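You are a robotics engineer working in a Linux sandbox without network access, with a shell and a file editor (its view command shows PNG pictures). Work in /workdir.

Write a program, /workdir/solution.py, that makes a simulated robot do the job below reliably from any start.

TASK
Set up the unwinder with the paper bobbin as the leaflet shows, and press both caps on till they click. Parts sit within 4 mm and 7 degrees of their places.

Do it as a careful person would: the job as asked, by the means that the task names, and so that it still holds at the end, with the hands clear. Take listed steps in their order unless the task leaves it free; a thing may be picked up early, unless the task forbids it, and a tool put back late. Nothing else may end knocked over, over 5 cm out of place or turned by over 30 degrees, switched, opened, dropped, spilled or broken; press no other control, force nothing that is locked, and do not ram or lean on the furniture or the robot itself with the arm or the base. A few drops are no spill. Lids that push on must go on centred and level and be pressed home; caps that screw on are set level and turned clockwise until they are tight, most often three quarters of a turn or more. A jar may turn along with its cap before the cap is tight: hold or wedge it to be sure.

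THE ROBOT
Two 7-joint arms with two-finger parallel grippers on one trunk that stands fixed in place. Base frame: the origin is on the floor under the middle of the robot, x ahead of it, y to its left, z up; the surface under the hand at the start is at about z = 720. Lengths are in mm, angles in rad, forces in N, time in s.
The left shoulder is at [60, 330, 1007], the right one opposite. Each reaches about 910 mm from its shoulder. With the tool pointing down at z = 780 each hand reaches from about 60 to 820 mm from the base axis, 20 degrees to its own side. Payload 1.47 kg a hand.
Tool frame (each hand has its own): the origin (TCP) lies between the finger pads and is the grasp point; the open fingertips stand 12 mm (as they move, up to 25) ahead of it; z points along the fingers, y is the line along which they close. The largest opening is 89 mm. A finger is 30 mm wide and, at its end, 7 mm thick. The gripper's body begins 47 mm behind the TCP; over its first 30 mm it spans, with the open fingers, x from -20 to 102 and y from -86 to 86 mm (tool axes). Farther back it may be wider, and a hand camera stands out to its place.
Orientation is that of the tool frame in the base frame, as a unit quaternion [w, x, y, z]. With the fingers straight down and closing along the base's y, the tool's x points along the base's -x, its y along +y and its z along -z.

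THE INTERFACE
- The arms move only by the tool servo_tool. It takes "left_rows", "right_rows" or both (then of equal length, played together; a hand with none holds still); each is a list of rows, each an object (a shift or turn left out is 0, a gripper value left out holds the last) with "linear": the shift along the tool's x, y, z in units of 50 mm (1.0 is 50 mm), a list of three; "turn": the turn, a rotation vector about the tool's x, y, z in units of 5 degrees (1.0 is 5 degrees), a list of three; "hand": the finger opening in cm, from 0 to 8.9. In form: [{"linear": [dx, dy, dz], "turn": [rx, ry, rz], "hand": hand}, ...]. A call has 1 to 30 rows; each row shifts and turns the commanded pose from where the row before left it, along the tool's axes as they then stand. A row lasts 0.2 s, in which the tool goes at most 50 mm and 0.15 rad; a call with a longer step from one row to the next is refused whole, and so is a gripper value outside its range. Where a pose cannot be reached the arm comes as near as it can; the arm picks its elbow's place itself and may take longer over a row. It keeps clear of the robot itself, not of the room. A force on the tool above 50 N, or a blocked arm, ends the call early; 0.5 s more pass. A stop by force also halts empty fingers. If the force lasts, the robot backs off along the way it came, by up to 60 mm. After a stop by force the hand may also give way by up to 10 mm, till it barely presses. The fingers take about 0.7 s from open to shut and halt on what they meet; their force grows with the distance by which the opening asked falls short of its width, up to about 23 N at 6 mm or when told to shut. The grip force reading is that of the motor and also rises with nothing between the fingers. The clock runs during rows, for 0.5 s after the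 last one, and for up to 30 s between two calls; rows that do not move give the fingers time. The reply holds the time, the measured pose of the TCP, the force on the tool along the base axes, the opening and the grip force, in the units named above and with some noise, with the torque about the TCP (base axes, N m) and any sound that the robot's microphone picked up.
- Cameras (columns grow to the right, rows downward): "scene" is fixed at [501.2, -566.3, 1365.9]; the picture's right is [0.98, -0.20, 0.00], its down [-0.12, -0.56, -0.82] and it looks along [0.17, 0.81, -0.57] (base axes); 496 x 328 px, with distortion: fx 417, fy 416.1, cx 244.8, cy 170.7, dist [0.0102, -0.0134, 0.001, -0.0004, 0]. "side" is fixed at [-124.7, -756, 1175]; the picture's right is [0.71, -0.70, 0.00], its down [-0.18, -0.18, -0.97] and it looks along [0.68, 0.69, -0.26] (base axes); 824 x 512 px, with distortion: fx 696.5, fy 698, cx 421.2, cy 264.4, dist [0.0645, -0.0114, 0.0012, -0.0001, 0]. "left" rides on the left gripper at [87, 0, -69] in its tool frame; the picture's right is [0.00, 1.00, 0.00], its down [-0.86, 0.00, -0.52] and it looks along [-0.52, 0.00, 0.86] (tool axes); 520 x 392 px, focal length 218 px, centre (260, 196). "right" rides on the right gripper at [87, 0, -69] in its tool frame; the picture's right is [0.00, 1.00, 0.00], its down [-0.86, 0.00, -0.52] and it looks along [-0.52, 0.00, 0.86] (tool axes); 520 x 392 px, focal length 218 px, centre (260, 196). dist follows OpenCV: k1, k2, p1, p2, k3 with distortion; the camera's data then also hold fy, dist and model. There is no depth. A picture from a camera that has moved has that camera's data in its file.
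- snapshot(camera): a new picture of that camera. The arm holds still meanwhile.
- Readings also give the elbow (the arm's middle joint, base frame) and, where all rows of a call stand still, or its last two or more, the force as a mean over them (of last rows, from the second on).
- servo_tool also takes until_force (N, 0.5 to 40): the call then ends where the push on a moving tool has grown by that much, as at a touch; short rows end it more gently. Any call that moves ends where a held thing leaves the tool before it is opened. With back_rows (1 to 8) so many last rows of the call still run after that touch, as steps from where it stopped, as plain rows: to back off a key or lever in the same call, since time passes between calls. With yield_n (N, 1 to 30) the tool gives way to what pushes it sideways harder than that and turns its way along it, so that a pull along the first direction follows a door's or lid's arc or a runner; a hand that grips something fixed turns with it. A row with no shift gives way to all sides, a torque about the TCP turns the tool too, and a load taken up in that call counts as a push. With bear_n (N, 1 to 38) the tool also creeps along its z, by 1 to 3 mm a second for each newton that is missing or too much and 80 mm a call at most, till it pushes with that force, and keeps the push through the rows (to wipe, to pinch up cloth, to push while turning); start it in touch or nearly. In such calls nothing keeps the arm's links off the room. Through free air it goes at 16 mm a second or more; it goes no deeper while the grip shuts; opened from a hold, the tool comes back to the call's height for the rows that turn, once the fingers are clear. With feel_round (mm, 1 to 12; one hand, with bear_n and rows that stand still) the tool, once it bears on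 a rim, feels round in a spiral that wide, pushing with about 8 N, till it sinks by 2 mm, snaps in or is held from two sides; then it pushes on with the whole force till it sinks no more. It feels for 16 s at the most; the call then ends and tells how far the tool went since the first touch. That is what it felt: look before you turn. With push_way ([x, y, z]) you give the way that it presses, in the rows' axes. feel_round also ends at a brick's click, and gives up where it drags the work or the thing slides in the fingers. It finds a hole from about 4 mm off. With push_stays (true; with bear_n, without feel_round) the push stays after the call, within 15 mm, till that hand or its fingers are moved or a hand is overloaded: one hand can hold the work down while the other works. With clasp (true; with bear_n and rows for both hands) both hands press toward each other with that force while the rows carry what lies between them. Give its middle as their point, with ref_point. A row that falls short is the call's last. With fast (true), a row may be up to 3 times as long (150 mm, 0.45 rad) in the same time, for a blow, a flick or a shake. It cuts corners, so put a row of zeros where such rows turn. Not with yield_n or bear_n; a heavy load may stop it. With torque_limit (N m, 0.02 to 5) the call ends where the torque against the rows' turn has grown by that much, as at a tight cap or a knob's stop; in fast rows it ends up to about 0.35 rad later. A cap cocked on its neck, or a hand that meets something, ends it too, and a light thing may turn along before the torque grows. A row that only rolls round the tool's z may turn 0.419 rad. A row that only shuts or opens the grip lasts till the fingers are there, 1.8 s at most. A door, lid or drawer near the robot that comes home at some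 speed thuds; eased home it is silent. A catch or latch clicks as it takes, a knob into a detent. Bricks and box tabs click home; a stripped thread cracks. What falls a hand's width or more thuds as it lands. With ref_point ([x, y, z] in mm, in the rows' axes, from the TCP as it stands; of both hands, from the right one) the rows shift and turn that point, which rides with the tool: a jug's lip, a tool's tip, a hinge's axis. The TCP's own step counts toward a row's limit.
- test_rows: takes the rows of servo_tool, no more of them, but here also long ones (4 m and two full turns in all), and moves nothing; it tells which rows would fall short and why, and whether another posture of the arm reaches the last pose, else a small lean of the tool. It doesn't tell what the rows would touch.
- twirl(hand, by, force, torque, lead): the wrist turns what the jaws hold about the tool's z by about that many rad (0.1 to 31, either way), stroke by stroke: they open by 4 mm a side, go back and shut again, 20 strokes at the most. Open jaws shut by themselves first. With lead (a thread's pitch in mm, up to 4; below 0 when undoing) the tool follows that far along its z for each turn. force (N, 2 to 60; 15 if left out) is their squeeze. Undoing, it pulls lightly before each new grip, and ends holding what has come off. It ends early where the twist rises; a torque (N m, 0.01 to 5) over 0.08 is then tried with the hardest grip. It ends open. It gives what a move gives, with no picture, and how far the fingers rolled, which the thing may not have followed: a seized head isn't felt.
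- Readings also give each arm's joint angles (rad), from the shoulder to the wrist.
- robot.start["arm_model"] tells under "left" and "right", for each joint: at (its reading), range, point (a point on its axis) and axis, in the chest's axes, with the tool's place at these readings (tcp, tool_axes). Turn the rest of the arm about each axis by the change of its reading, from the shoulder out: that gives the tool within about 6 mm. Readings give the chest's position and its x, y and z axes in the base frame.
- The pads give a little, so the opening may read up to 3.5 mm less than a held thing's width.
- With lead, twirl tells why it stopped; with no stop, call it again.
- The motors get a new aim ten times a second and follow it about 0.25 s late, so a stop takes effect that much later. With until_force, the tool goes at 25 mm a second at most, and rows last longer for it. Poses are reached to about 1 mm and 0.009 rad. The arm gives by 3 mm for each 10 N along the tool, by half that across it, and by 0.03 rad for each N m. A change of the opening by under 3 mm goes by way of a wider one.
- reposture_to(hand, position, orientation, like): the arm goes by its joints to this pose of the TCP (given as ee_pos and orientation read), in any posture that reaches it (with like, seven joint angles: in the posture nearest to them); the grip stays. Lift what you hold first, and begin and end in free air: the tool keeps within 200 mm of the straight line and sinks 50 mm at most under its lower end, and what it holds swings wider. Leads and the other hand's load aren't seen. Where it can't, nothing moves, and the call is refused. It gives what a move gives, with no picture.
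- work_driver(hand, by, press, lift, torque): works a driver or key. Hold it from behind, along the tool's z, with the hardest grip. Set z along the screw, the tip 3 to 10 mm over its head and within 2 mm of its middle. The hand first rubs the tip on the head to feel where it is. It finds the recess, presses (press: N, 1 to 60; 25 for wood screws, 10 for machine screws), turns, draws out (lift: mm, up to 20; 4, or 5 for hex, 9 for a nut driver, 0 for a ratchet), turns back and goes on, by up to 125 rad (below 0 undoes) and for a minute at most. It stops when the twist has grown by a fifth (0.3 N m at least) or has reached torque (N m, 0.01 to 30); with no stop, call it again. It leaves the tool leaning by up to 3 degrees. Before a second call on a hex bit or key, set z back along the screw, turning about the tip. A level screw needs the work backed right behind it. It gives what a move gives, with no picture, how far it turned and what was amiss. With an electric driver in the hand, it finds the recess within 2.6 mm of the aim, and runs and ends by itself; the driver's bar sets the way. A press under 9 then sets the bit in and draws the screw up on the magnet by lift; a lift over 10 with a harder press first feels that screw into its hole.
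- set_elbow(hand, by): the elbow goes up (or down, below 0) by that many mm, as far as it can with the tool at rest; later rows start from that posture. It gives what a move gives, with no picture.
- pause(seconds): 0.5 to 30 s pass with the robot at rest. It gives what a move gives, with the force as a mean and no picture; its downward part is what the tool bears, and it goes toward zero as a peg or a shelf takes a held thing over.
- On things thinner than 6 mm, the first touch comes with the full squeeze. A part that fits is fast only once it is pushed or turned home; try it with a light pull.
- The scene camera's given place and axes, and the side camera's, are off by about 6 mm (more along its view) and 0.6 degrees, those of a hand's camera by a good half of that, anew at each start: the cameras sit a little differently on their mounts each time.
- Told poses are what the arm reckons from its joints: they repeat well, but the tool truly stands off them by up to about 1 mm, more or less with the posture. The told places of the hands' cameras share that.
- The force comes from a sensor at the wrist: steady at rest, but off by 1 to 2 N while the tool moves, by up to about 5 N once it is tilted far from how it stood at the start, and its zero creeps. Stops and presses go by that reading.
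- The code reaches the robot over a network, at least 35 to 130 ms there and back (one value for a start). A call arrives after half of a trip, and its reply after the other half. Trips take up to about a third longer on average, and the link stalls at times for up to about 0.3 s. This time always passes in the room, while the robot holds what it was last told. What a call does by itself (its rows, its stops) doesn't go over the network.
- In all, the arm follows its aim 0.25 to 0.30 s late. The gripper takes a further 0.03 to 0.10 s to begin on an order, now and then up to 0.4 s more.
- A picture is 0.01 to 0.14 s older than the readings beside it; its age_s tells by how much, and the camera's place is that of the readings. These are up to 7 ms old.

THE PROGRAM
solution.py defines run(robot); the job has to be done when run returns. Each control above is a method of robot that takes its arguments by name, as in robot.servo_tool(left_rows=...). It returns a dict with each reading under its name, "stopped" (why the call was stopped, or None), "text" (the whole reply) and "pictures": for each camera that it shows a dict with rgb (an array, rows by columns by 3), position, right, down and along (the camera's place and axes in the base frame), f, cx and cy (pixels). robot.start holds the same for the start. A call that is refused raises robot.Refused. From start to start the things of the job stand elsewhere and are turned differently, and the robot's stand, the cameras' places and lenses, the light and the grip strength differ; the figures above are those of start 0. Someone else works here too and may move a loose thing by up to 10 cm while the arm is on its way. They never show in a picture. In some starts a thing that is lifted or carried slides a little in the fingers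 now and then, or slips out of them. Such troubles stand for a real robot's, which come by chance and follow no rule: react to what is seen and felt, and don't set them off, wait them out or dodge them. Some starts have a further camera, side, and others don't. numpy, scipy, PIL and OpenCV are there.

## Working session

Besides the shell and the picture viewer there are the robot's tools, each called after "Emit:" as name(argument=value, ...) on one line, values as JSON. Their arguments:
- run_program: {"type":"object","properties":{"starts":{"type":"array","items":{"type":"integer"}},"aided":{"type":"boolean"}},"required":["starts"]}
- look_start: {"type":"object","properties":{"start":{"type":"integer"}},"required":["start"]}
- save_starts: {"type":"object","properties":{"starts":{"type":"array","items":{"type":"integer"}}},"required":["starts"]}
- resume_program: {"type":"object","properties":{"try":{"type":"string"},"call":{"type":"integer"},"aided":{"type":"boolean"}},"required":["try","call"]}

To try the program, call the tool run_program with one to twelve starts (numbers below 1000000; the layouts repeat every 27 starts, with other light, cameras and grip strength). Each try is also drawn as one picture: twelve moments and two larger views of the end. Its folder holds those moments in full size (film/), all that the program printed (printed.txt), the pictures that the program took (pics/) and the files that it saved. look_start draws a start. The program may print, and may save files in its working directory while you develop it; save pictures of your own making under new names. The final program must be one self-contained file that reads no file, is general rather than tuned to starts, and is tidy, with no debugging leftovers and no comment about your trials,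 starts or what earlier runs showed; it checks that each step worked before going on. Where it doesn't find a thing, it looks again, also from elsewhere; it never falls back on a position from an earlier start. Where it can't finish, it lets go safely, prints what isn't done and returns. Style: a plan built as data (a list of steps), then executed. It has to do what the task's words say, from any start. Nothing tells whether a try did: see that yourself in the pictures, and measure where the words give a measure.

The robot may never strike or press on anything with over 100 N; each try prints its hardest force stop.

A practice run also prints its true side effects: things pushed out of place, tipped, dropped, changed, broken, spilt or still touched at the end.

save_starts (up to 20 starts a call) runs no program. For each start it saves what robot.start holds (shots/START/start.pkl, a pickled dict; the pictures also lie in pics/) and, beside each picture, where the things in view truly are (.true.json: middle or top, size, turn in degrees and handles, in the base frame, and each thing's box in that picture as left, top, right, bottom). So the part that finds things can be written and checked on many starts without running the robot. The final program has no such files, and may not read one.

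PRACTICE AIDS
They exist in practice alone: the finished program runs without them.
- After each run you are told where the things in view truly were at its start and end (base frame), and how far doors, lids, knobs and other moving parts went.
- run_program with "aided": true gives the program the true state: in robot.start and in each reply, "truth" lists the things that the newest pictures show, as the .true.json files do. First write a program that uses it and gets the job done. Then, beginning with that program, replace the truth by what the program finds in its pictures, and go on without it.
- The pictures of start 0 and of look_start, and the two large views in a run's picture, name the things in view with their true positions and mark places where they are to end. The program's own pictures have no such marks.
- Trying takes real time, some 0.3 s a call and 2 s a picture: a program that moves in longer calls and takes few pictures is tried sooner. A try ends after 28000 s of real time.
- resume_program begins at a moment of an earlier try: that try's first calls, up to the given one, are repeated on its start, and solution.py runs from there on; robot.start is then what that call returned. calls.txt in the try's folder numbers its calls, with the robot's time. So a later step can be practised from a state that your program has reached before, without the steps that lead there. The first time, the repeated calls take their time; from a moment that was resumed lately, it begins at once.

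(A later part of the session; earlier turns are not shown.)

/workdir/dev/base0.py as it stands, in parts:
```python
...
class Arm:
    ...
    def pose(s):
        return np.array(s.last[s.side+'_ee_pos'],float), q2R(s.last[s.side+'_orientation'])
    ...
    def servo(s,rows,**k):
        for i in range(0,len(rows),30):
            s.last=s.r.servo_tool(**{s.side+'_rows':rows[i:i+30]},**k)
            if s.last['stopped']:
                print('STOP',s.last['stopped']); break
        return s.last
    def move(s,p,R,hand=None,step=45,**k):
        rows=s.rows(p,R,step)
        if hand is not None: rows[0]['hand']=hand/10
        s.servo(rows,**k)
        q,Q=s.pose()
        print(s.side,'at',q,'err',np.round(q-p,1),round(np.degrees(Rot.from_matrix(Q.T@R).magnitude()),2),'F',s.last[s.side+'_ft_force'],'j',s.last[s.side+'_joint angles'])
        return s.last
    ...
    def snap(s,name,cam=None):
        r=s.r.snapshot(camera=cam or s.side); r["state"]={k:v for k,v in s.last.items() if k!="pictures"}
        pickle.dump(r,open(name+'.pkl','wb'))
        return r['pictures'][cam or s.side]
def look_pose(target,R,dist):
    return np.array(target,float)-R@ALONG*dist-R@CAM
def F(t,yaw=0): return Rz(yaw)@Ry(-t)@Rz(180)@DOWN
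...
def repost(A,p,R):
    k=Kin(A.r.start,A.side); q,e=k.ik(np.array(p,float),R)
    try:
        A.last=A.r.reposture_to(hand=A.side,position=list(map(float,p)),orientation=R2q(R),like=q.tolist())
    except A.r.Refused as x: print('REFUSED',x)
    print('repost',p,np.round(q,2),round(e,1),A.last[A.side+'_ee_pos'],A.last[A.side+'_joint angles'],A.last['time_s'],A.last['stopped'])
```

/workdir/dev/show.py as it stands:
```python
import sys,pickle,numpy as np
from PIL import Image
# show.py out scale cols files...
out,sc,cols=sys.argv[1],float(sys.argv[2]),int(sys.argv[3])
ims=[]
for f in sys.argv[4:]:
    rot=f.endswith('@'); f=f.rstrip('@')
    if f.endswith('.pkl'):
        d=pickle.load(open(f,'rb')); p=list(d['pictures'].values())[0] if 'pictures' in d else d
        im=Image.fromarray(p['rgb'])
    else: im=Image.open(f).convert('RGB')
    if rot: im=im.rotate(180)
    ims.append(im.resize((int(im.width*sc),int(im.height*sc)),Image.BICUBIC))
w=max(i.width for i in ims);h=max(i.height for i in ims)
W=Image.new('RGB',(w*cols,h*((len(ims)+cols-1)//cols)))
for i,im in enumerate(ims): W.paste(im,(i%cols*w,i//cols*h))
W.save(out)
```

Emit:
run_program(starts=[4], aided=true)

```text
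start 4: the program ran to its end; ended at 41 s after 34 calls; force stops 0; side effects: none; picture: runs/006_start4/film.png
truly, at the start (base frame, mm): brake disc middle [632.0, 397.0, 752.0], turned -180.0 degrees; side flange middle [727.0, 433.0, 787.0], turned -180.0 degrees; wooden hub middle [685.0, 38.0, 746.0], turned -107.0 degrees; paper bobbin middle [813.0, 60.0, 777.0], turned -107.0 degrees; side flange middle [727.0, 363.0, 787.0], turned -180.0 degrees; guide roller middle [577.0, 397.0, 740.0], turned -180.0 degrees; axle cap middle [755.0, -30.0, 742.0], turned 93.0 degrees; pin cap middle [692.0, -42.0, 738.0], turned -35.0 degrees
truly, at the end (base frame, mm): brake disc middle [632.0, 397.0, 752.0], turned -180.0 degrees; side flange middle [727.0, 433.0, 787.0], turned -180.0 degrees; wooden hub middle [685.0, 38.0, 746.0], turned -107.0 degrees; paper bobbin middle [813.0, 60.0, 777.0], turned -107.0 degrees; side flange middle [727.0, 363.0, 787.0], turned -180.0 degrees; guide roller middle [577.0, 397.0, 740.0], turned -180.0 degrees; axle cap middle [755.0, -30.0, 742.0], turned 93.0 degrees; pin cap middle [692.0, -42.0, 738.0], turned -35.0 degrees; bobbin cradle middle [766.0, 19.0, 730.0], turned -78.0 degrees; flange rack middle [677.0, 398.0, 739.0], turned -90.0 degrees; leaflet middle [1035.0, 227.0, 853.0], turned -93.0 degrees
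truly, parts that move: brown mailer left inner wall turns from 90 (shut) to 0 (open) degrees: 0 at the start, 0 to 0 on the way, 0 at the end; brown mailer left front ear turns from 90 (shut) to 0 (open) degrees: -0 at the start, -0 to -0 on the way, -0 at the end; brown mailer left wall top turns from 90 (shut) to 0 (open) degrees: 0 at the start, 0 to 0 on the way, 0 at the end
t axes: [[1.0, 0.0, 0.0], [0.0, 1.0, 0.0], [0.0, 0.0, 1.0]]
left at [649.4 200.8 950.2] err [-0.6  0.8  0.2] 0.27 F [-0.5, 0.0, 0.5] j [0.264, 0.175, -0.037, 2.087, -0.321, 0.372, 0.497]
left at [690.8 139.8 910.7] err [ 0.8 -0.2  0.7] 0.33 F [0.0, -0.1, 1.3] j [0.361, 0.407, -0.059, 1.876, -0.405, 0.365, 0.656]
left at [619.2 140.  870.1] err [-0.8  0.   0.1] 0.27 F [-0.3, 0.0, 0.9] j [0.496, 0.298, -0.188, 2.162, -0.593, 0.201, 0.887]
left at [620.1 140.5 948.9] err [ 0.1  0.5 -1.1] 0.19 F [-0.2, 0.2, 0.5] j [0.435, 0.147, -0.089, 2.115, -0.424, 0.4, 0.703]
left at [ 7.007e+02 -4.000e-01  9.005e+02] err [ 0.7 -0.4  0.5] 0.19 F [-0.1, 0.1, 1.0] j [0.571, 0.637, -0.063, 1.52, -0.438, 0.553, 0.855]
left at [6.697e+02 1.000e-01 8.204e+02] err [-0.3  0.1  0.4] 0.27 F [-0.2, 0.3, 1.1] j [0.628, 0.686, -0.127, 1.681, -0.571, 0.358, 1.045]
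left at [ 6.707e+02 -2.000e-01  9.479e+02] err [ 0.7 -0.2 -2.1] 0.48 F [-0.1, 0.4, 0.6] j [0.574, 0.49, -0.028, 1.611, -0.454, 0.62, 0.859]
left at [618.4 398.9 951.5] err [-1.6 -1.1  1.5] 0.33 F [0.0, -0.7, 1.0] j [-0.026, 0.045, -0.098, 2.26, 0.239, 0.304, -0.328]
left at [679.9 401.5 900.3] err [-0.1  1.5  0.3] 0.3 F [-0.1, -0.3, 1.2] j [-0.038, 0.319, -0.068, 2.058, 0.288, 0.237, -0.356]
left at [679.2 500.2 879. ] err [-0.8  0.2 -1. ] 0.19 F [0.0, -0.3, 0.2] j [-0.321, 0.414, 0.059, 1.965, 0.445, 0.267, -0.674]
left at [562.1 399.2 831. ] err [ 2.1 -0.8  1. ] 0.1 F [0.2, -0.5, 0.9] j [-0.501, 0.209, 0.478, 2.475, 0.801, -0.091, -0.876]
left at [558.4 400.6 949.8] err [-1.6  0.6 -0.2] 0.19 F [0.1, 0.3, 0.4] j [-0.318, -0.14, 0.183, 2.466, 0.323, 0.286, -0.415]
left at [691.6 290.  900.4] err [1.6 0.  0.4] 0.19 F [0.3, 0.1, 0.9] j [-0.087, 0.346, 0.145, 2.025, -0.293, 0.244, 0.302]
left at [558.9 200.5 949.7] err [-1.1  0.5 -0.3] 0.39 F [0.5, 0.1, 0.7] j [0.082, -0.096, 0.178, 2.412, -0.379, 0.318, 0.597]
left at [558.8 139.8 850.1] err [-1.2 -0.2  0.1] 0.42 F [-0.6, 0.1, 2.7] j [0.035, 0.36, 0.522, 2.525, -2.562, 1.223, 2.826]
left at [600.3  -0.  809.9] err [ 0.3 -0.  -0.1] 0.72 F [-0.2, 0.0, 2.1] j [0.201, 0.698, 0.583, 2.063, -2.316, 1.133, 2.52]
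left at [ 602.2  399.2 1051.6] err [ 2.2 -0.8  1.6] 0.61 F [0.2, -0.3, 0.9] j [-0.093, -0.12, -0.054, 2.128, 0.119, 0.63, -0.23]
right at [650.1  -1.4 951.7] err [ 0.1 -1.4  1.7] 0.21 F [0.0, 0.6, 0.1] j [0.258, 0.407, 0.26, 1.775, 0.03, 0.457, -0.251]
right at [699.3  91.5 879.2] err [-0.7  1.5 -0.8] 0.4 F [-0.4, 0.3, 0.0] j [-0.161, 1.073, 0.941, 1.625, 0.033, -0.08, -0.997]
```

```bash
cd /workdir; cd $(ls -d runs/*|tail -1); cat printed.txt | head -30;  python3 ../../dev/show.py ../../m1.png 1.7 2 s1.pkl s2.pkl s3.pkl s4.pkl;  python3 ../../dev/show.py ../../m2.png 1.7 2 r2.pkl r3.pkl r4.pkl r5.pkl; python3 ../../dev/show.py ../../m3.png 1.7 2 c1.pkl c2.pkl c3.pkl s5.pkl
```

```text
repost [450, -350, 1050] [-0.06 -0.58 -0.    2.44  0.03  0.93 -0.07] 0.0 [449.9, -350.0, 1049.9] [-0.059, -0.578, -0.002, 2.443, 0.023, 0.927, -0.072] 3.5 None
repost [550, 230, 1050] [ 0.23 -0.18 -0.    2.11 -0.1   0.87  0.28] 0.0 [550.6, 229.7, 1049.8] [0.265, -0.182, -0.033, 2.112, -0.105, 0.874, 0.284] 7.3 None
time_s: 7.3
left_ee_pos: [550.6, 229.7, 1049.8]
left_orientation: [0.002, 0.985, 0.0, 0.173]
left_ft_force: [-0.1, 0.0, 0.5]
left_torque: [0.0, 0.02, -0.01]
left_gripper_width: 88.8
left_grasp_force: 0.0
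left_joint angles: [0.265, -0.182, -0.033, 2.112, -0.105, 0.874, 0.284]
left_elbow: [58.9, 332.1, 1305.1]
right_ee_pos: [450.2, -349.7, 1049.9]
right_orientation: [0.001, 0.985, 0.001, 0.174]
right_ft_force: [-0.2, 0.6, -0.2]
right_torque: [-0.09, -0.05, -0.04]
right_gripper_width: 88.8
right_grasp_force: 0.1
right_joint angles: [-0.058, -0.576, -0.002, 2.442, 0.023, 0.927, -0.073]
right_elbow: [-55.1, -323.3, 1281.0]
chest position: [0.0, -0.0, 1007.0]
chest axes: [[1.0, 0.0, 0.0], [0.0, 1.0, 0.0], [0.0, 0.0, 1.0]]
left at [649.4 200.8 950.2] err [-0.6  0.8  0.2] 0.27 F [-0.5, 0.0, 0.5] j [0.264, 0.175, -0.037, 2.087, -0.321, 0.372, 0.497]
left at [690.8 139.8 910.7] err [ 0.8 -0.2  0.7] 0.33 F [0.0, -0.1, 1.3] j [0.361, 0.407, -0.059, 1.876, -0.405, 0.365, 0.656]
left at [619.2 140.  870.1] err [-0.8  0.   0.1] 0.27 F [-0.3, 0.0, 0.9] j [0.496, 0.298, -0.188, 2.162, -0.593, 0.201, 0.887]
left at [620.1 140.5 948.9] err [ 0.1  0.5 -1.1] 0.19 F [-0.2, 0.2, 0.5] j [0.435, 0.147, -0.089, 2.115, -0.424, 0.4, 0.703]
left at [ 7.007e+02 -4.000e-01  9.005e+02] err [ 0.7 -0.4  0.5] 0.19 F [-0.1, 0.1, 1.0] j [0.571, 0.637, -0.063, 1.52, -0.438, 0.553, 0.855]
left at [6.697e+02 1.000e-01 8.204e+02] err [-0.3  0.1  0.4] 0.27 F [-0.2, 0.3, 1.1] j [0.628, 0.686, -0.127, 1.681, -0.571, 0.358, 1.045]
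left at [ 6.707e+02 -2.000e-01  9.479e+02] err [ 0.7 -0.2 -2.1] 0.48 F [-0.1, 0.4, 0.6] j [0.574, 0.49, -0.028, 1.611, -0.454, 0.62, 0.859]
left at [618.4 398.9 951.5] err [-1.6 -1.1  1.5] 0.33 F [0.0, -0.7, 1.0] j [-0.026, 0.045, -0.098, 2.26, 0.239, 0.304, -0.328]
left at [679.9 401.5 900.3] err [-0.1  1.5  0.3] 0.3 F [-0.1, -0.3, 1.2] j [-0.038, 0.319, -0.068, 2.058, 0.288, 0.237, -0.356]
```

View /workdir/m1.png

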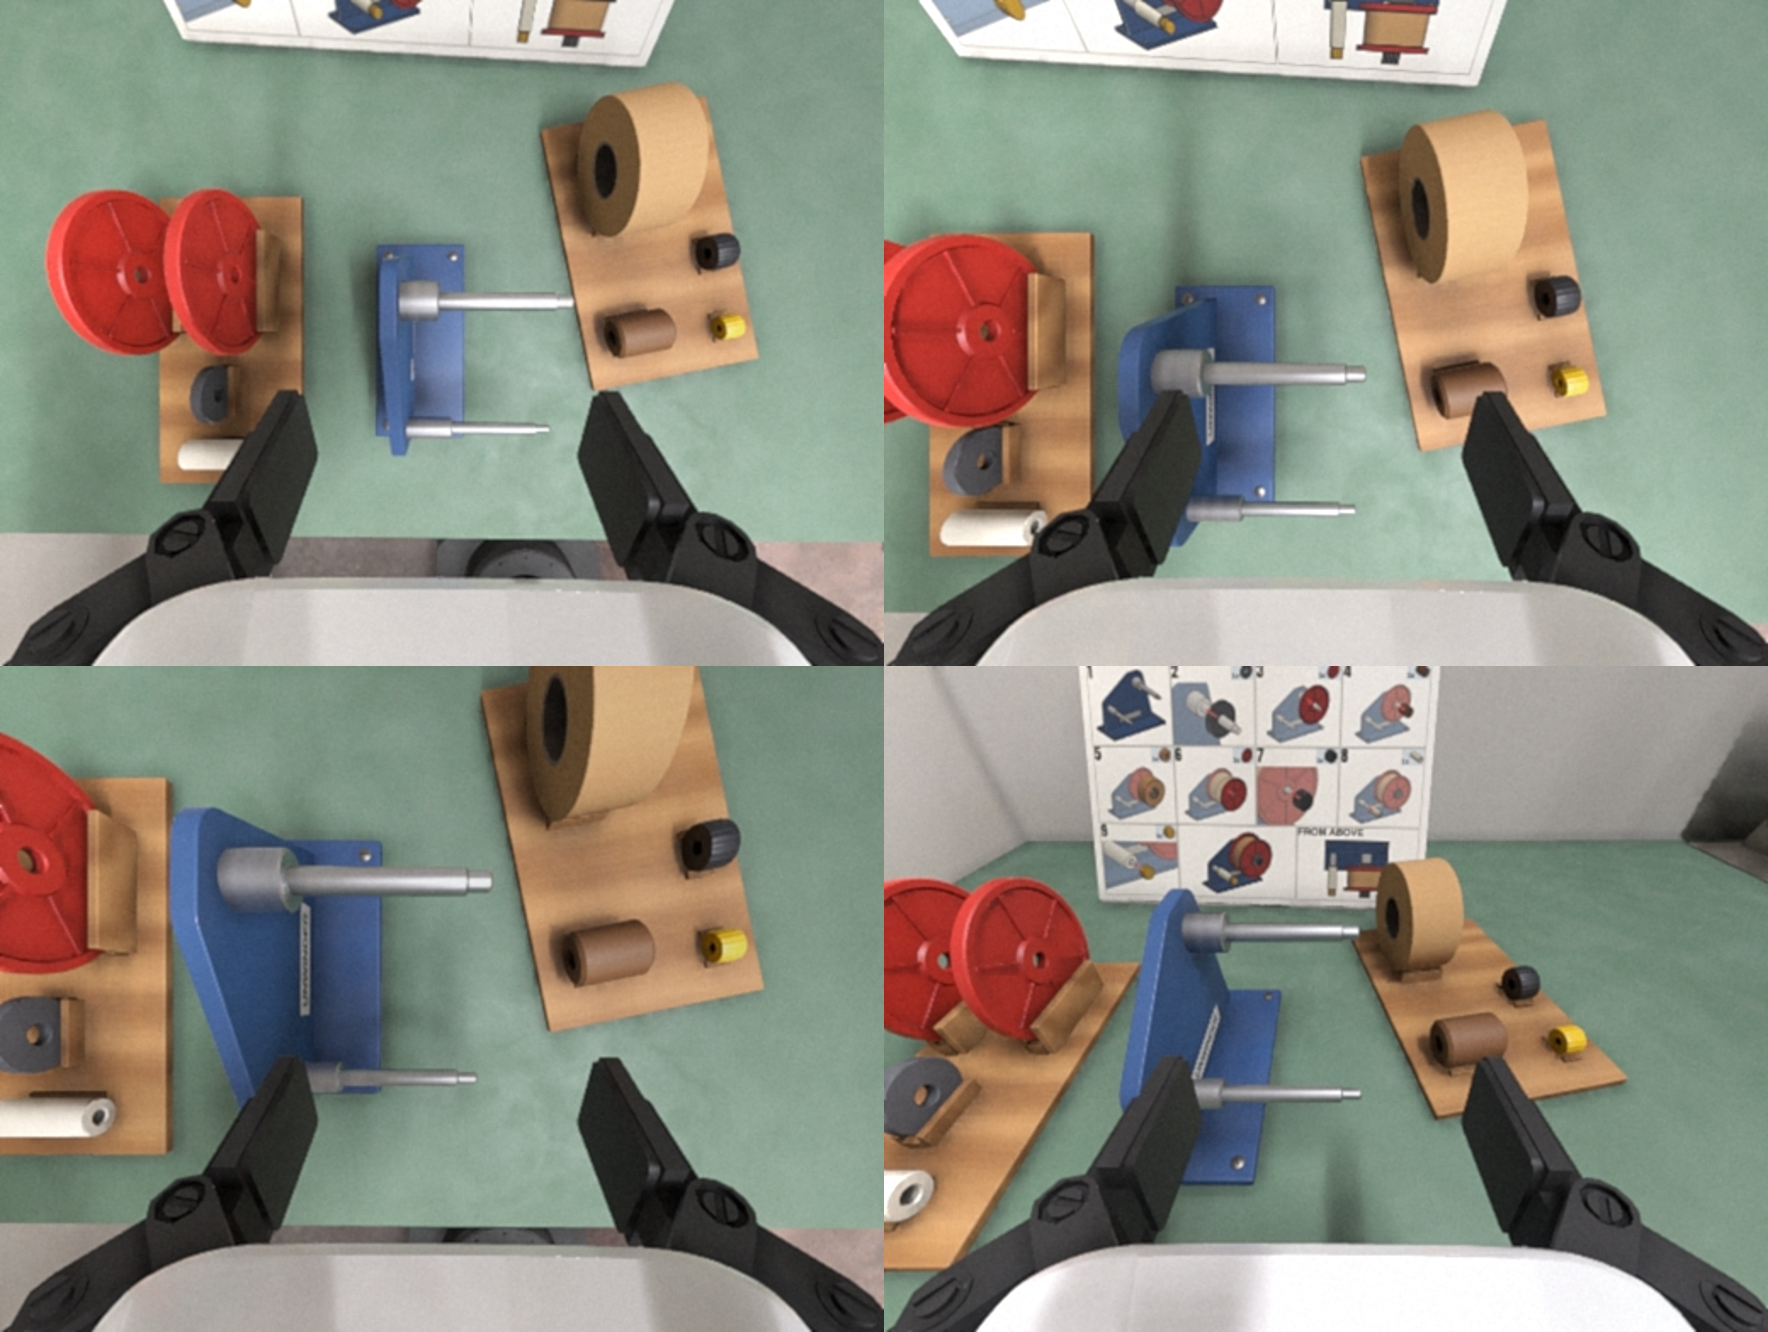

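View /workdir/m2.png

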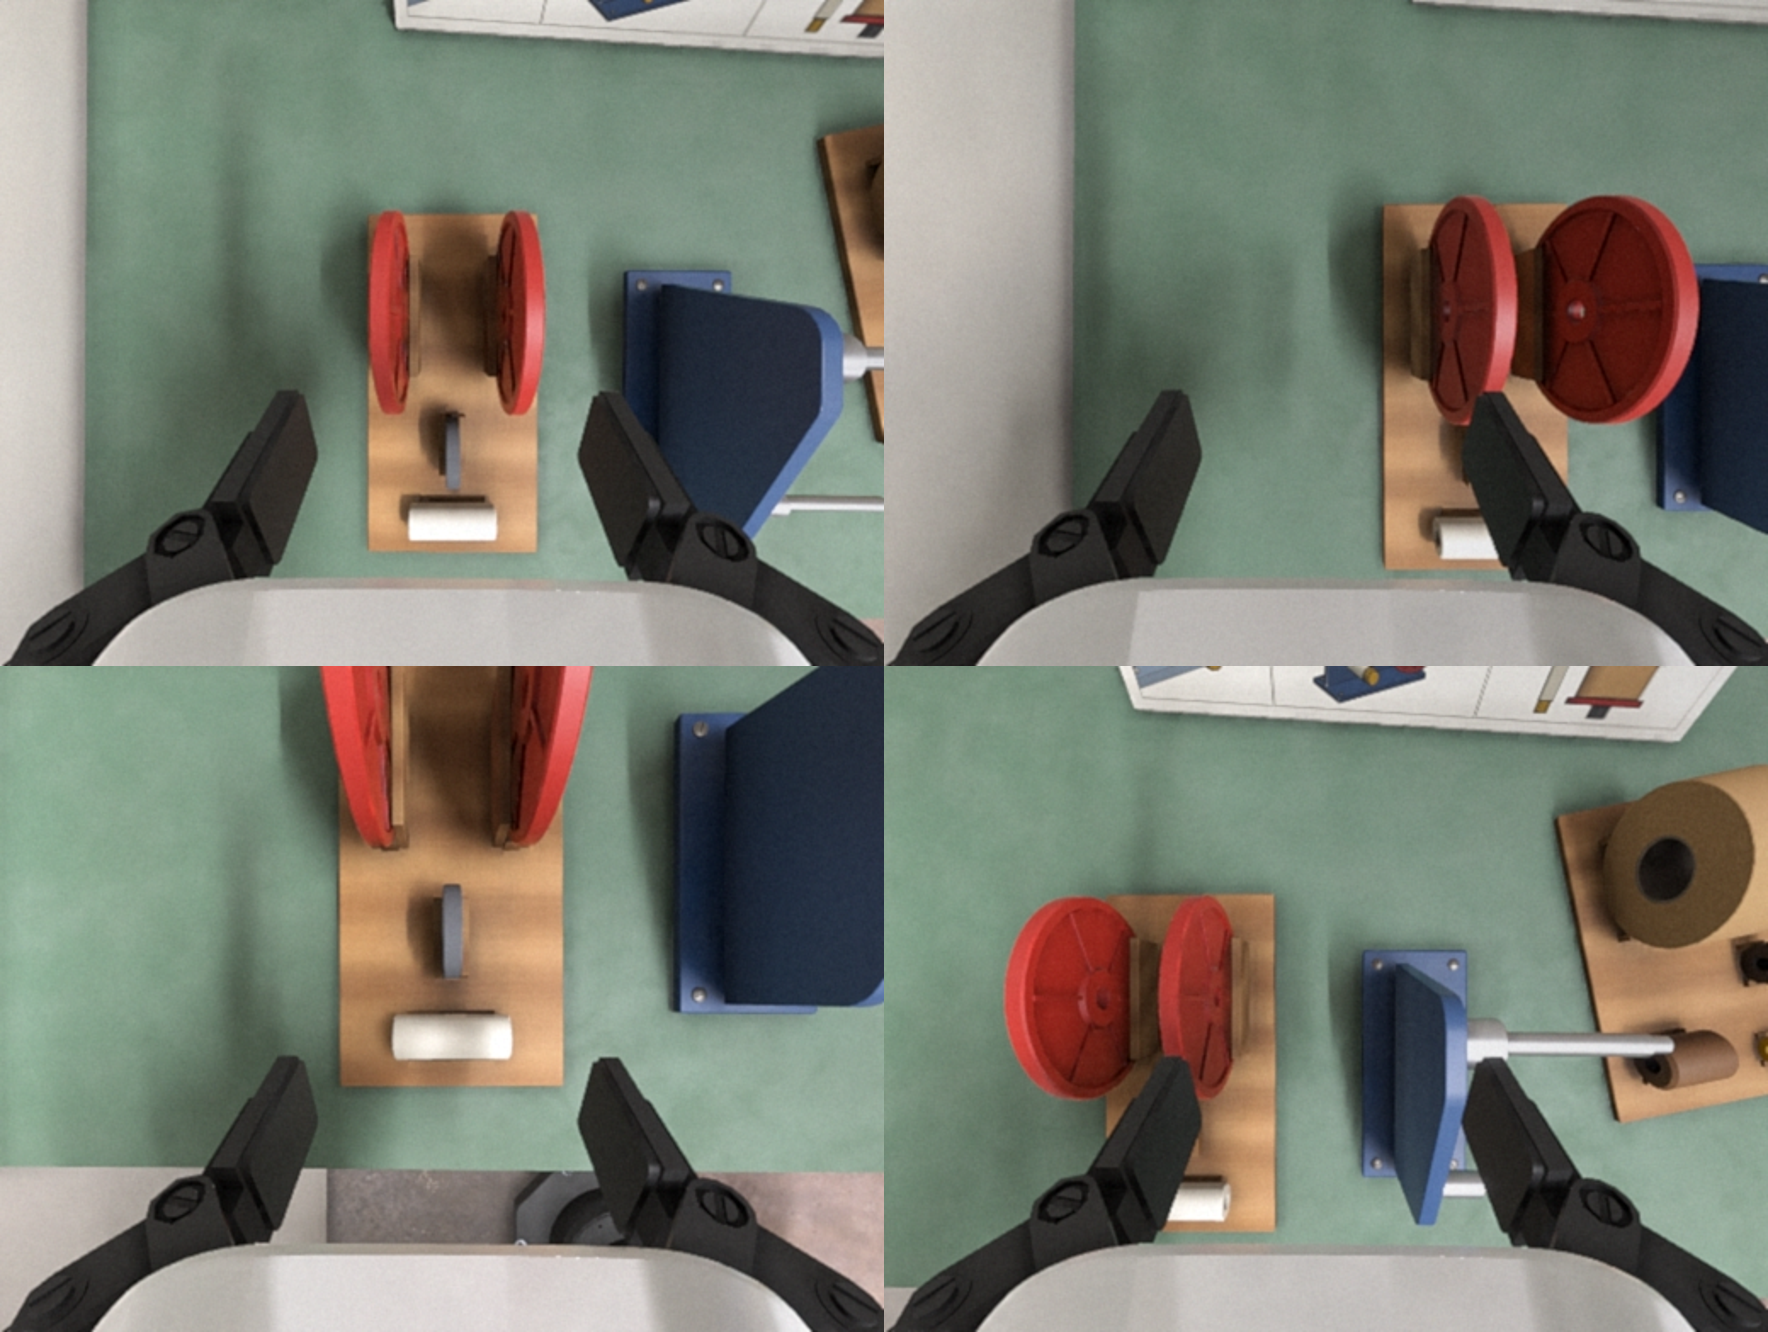

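View /workdir/m3.png

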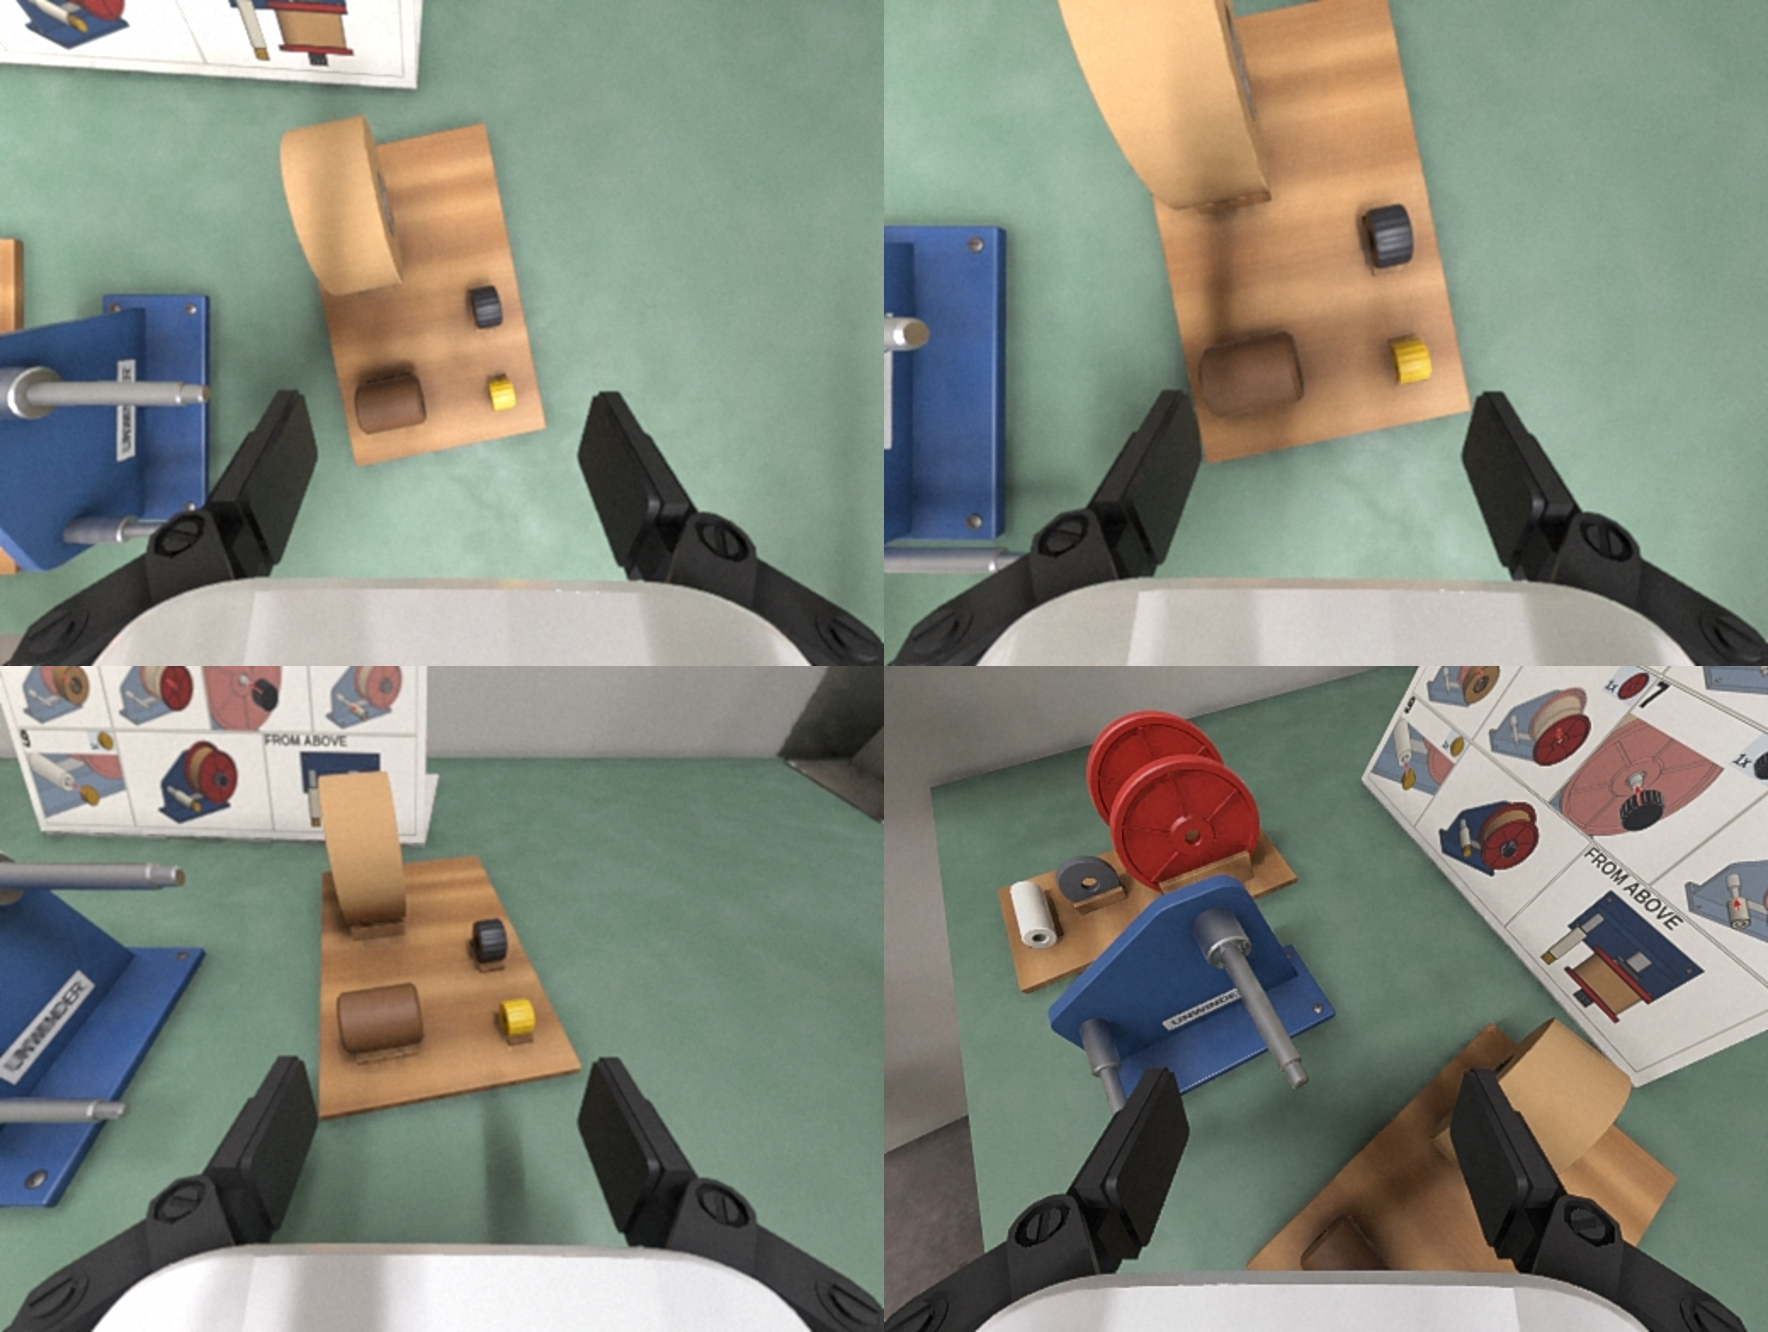

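```bash
cd /workdir; cat > dev/tri.py <<'EOF'
import pickle,numpy as np
np.set_printoptions(precision=1,suppress=True)
D='runs/006_start4/'
def pic(n): return list(pickle.load(open(D+n+'.pkl','rb'))['pictures'].values())[0]
off={'s1':(0,0),'s2':(884,0),'s3':(0,666),'s4':(884,666),'r2':(0,0),'r3':(884,0),'r4':(0,666),'r5':(884,666),'c1':(0,0),'c2':(884,0),'c3':(0,666),'s5':(884,666)}
def tri(name,**o):
    A=np.zeros((3,3));b=np.zeros(3);L=[]
    for n,(u,v) in o.items():
        p=pic(n);u=(u-off[n][0])/1.7;v=(v-off[n][1])/1.7
        d=p['along']+p['right']*(u-260)/p['f']+p['down']*(v-196)/p['f'];d/=np.linalg.norm(d)
        M=np.eye(3)-np.outer(d,d);A+=M;b+=M@p['position'];L.append((M,p['position']))
    x=np.linalg.solve(A,b);print(name,x,np.array([np.linalg.norm(M@(x-c)) for M,c in L]))
tri('axle tip',s1=(572,302),s2=(1364,375),s3=(491,882),s4=(1359,931),c1=(203,394),c3=(179,876))
tri('axle step',s1=(557,302),s2=(1346,375),s3=(468,882),s4=(1345,931))
tri('collar face',s1=(437,301),s2=(1205,373),s3=(290,880),s4=(1227,932),c1=(33,392))
tri('collar root',s1=(403,301),s2=(1162,373),s3=(230,879),s4=(1190,933))
tri('pin tip',s1=(549,428),s2=(1354,509),s3=(476,1079),s4=(1361,1094),c3=(122,1109))
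tri('pin step',s1=(533,428),s2=(1338,509),s3=(458,1079),s4=(1343,1094))
tri('pin face',s1=(448,429),s2=(1241,508),s3=(340,1077),s4=(1224,1093))
tri('base far right',s1=(464,245),s2=(1274,286),s3=(381,841),s4=(1280,991),c1=(208,296),r5=(1466,951))
tri('base near right',s1=(464,435),s2=(1274,502),s3=(381,1092),s4=(1253,1180))
tri('base far left',s1=(378,245),s2=(1176,286),r2=(625,271),r4=(678,714),r5=(1364,951))
tri('base near left',s1=(377,435),r4=(676,1011),r5=(1363,1176),r3=(1660,509))
tri('plate far bottom back',r2=(662,285),r4=(728,735),r5=(1397,964))
tri('plate near bottom back',r4=(726,1003),r5=(1395,1161),r3=(1702,500))
tri('plate far bottom front',s2=(1214,300),s4=(1229,1003),c1=(145,309),c3=(133,958))
tri('rack fl',r2=(369,215),r3=(1384,205))
tri('rack fr',r2=(538,215),s1=(302,198),s2=(1092,234),s3=(168,779),r5=(1274,895))
tri('rack nr',r2=(537,551),r4=(563,1086),s3=(170,1152),r5=(1274,1230))
tri('rack nl',r2=(369,550),r4=(342,1085),s1=(161,482),r3=(1386,568))
tri('cradle fr',s2=(1545,121),c1=(485,124),c3=(478,857))
tri('cradle nr',s1=(758,358),s2=(1606,414),c1=(545,428),c2=(1470,410),c3=(580,1068))
tri('cradle nl',s1=(594,388),s2=(1421,449),c1=(357,464),c2=(1205,461),s3=(549,1029))
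tri('cradle fl',s1=(543,129),s2=(1362,157),s3=(483,691),r2=(821,137))
EOF
python3 dev/tri.py; cd runs/006_start4; python3 - <<'EOF'
import pickle
from PIL import Image
def pic(n): return Image.fromarray(list(pickle.load(open(n+'.pkl','rb'))['pictures'].values())[0]['rgb'])
W=Image.new('RGB',(1600,1200))
W.paste(pic('s3').crop((100,70,300,170)).resize((1000,500),Image.BICUBIC),(0,0))
W.paste(pic('s3').crop((170,220,290,270)).resize((600,250),Image.BICUBIC),(1000,0))
W.paste(pic('c3').crop((0,95,120,145)).resize((600,250),Image.BICUBIC),(1000,250))
W.paste(pic('s5').crop((50,20,270,260)).resize((660,720),Image.BICUBIC),(0,500))
W.paste(pic('s3').crop((320,70,470,210)).resize((750,700),Image.BICUBIC),(700,500))
W.save('../../m1.png')
EOF
```

```text
axle tip [708.1 119.4 823.8] [2.2 1.6 2.7 3.2 2.3 2.8]
axle step [706.6 129.9 826.9] [1.5 1.2 1.8 2.5]
collar face [708.3 203.  823.7] [2.5 0.1 1.9 2.9 2.3]
collar root [707.4 225.3 825.9] [0.9 1.5 1.5 1. ]
pin tip [618.6 122.4 782.3] [1.5 0.7 2.  1.1 2.4]
pin step [618.1 133.  782.7] [2.5 1.  1.5 2.1]
pin face [618.4 194.6 782.9] [3.5 1.3 1.5 1.8]
base far right [766.8 182.  723.4] [1.4 0.3 1.3 4.5 3.7 2.1]
base near right [597.6 181.9 727.9] [1.2 1.2 1.5 0.8]
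base far left [767.  261.2 718.8] [0.4 0.1 0.8 0.9 0.7]
base near left [593.3 261.8 718.6] [1.2 0.7 0.6 1.2]
plate far bottom back [755.4 234.5 720.5] [0.3 1.7 1.4]
plate near bottom back [600.8 235.3 720.1] [2.6 4.2 2. ]
plate far bottom front [756.7 226.9 725. ] [2.3 1.1 2.1 2.7]
rack fl [809.1 459.2 719.1] [0.3 0.3]
rack fr [809.3 329.5 719.2] [0.3 0.4 0.8 0.3 0.6]
rack nr [550.7 329.  718.1] [0.8 1.1 1.6 1.1]
rack nl [550.9 457.9 720. ] [0.1 0.3 0.7 0.5]
cradle fr [895.7 -31.8 727.1] [2.7 0.4 2.3]
cradle nr [667.1 -77.1 726.6] [1.8 1.2 1.  0.2 1.9]
cradle nl [637.8  66.  720. ] [0.4 0.5 1.  0.8 0.9]
cradle fl [870.6 112.3 719.2] [1.  0.5 0.5 1. ]
```

View /workdir/m1.png

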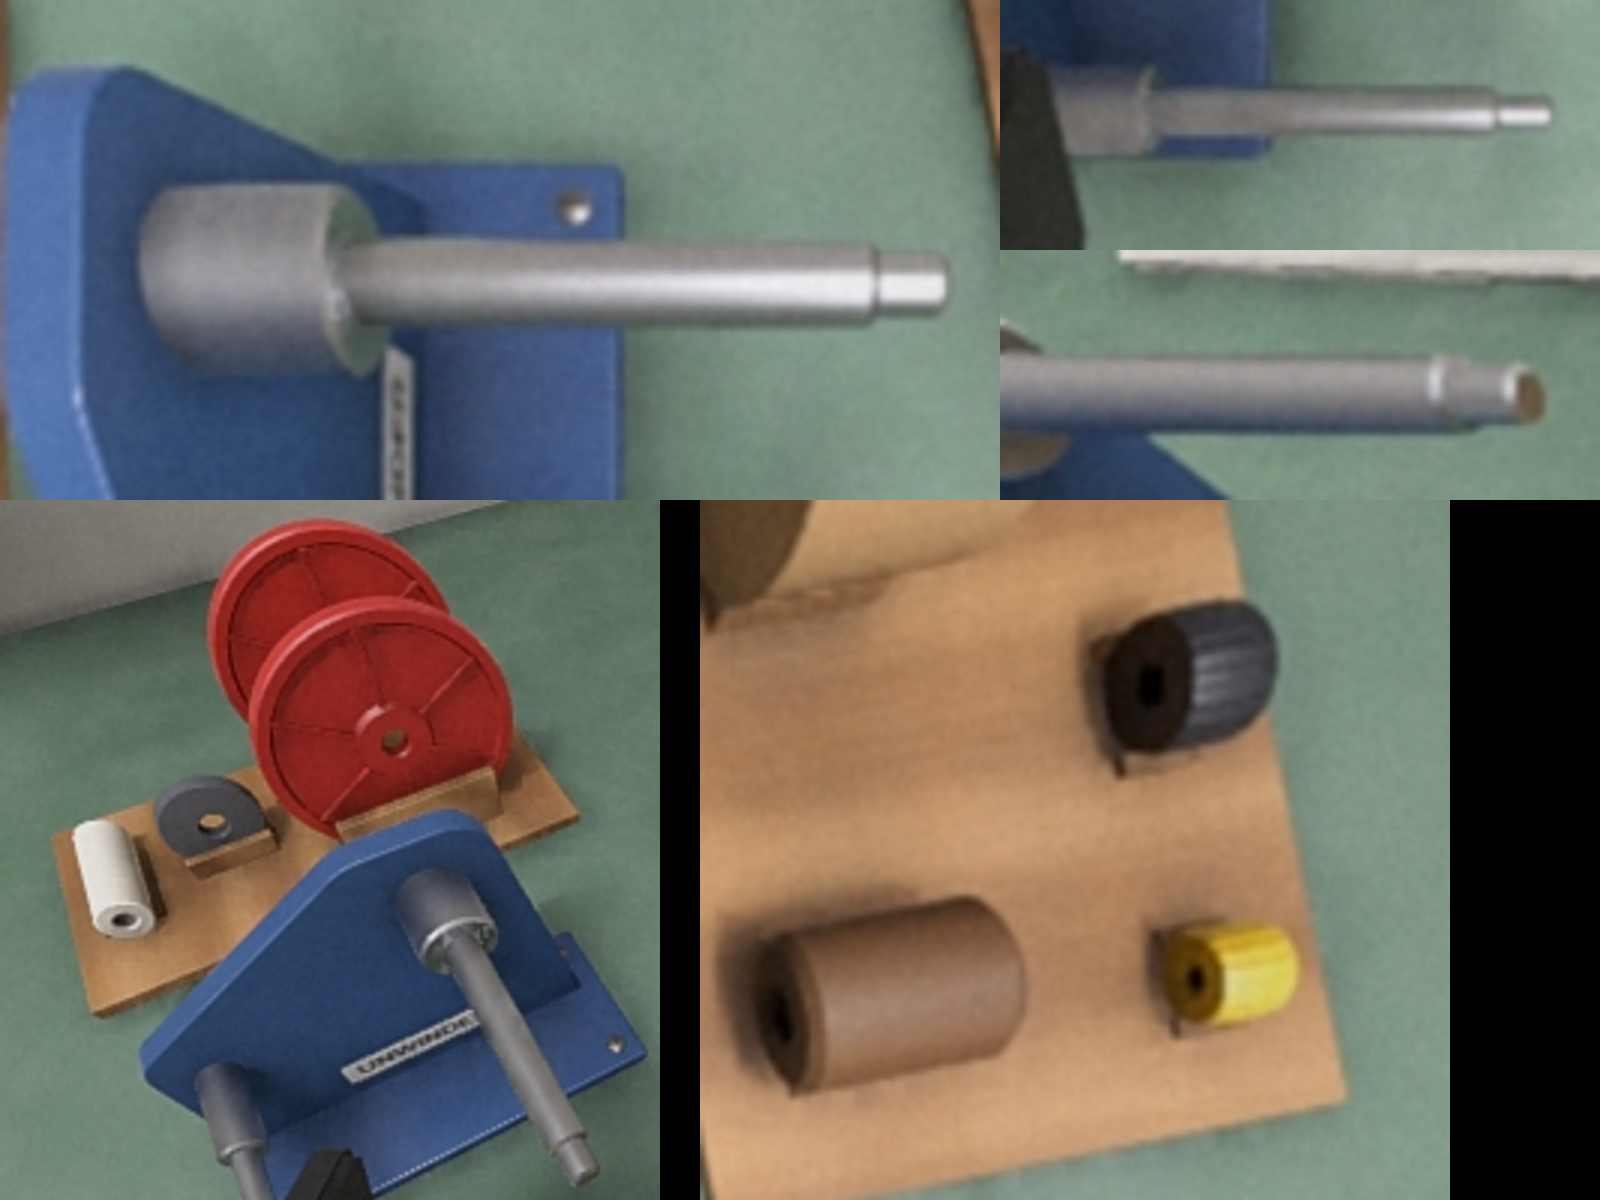

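```bash
cd /workdir; cat dev/base0.py > solution.py; cat >> solution.py <<'EOF'
import cv2
def shot(L,name,p,R,hand=None):
    rows=L.rows(p,R,40)
    if hand is not None: rows[0]['hand']=hand/10
    L.servo(rows+[{}]*3); L.snap(name); print(name,np.round(L.pose()[0]-p,1),L.last[L.side+'_gripper_width'])
def run(robot):
    A=Arm(robot,'right'); L=Arm(robot,'left')
    repost(A,[450,-350,1050],F(20)); L.last=A.last
    repost(L,[560,200,1050],F(31)); p=L.snap('L0')
    im=p['rgb'].astype(float); m=((im[...,2]>1.45*im[...,0])&(im[...,2]>1.2*im[...,1])&(im[...,2]>30)).astype(np.uint8); m[:90]=0
    n,lab,st,ce=cv2.connectedComponentsWithStats(m); i=1+np.argmax(st[1:,4]); u,v=ce[i]
    d=p['along']+p['right']*(u-260)/218+p['down']*(v-196)/218; S=p['position']+d*(750-p['position'][2])/d[2]; print(S)
    T=S+[10,-50,50]
    for arm,views in ((L,[(31,0,230),(5,0,220),(60,0,200),(80,0,200),(50,-35,220),(50,35,200),(31,60,200),(45,0,170)]),(A,[(31,20,230),(50,30,220),(70,20,200),(60,60,200),(45,90,220),(20,90,220),(45,0,200)])):
        arm.last=L.last
        if arm is A: A.move([550,-50,1050],F(31,20))
        for i,(t,y,d) in enumerate(views):
            R=F(t,y); q=look_pose(T,R,d); q[2]=max(q[2],875)
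            shot(arm,arm.side[0].upper()+str(i+1),q,R)
        for w in (70,50,30,10,0,89): shot(arm,arm.side[0].upper()+'w%d'%w,[600,-330 if arm is A else 330,950],F(40),w) if w==70 else (arm.servo([{'hand':w/10},{}]),arm.snap(arm.side[0].upper()+'w%d'%w),print(arm.last[arm.side+'_gripper_width']))
        if arm is L: L.move([500,400,1050],F(31))
EOF
```

```text
(no output)
```

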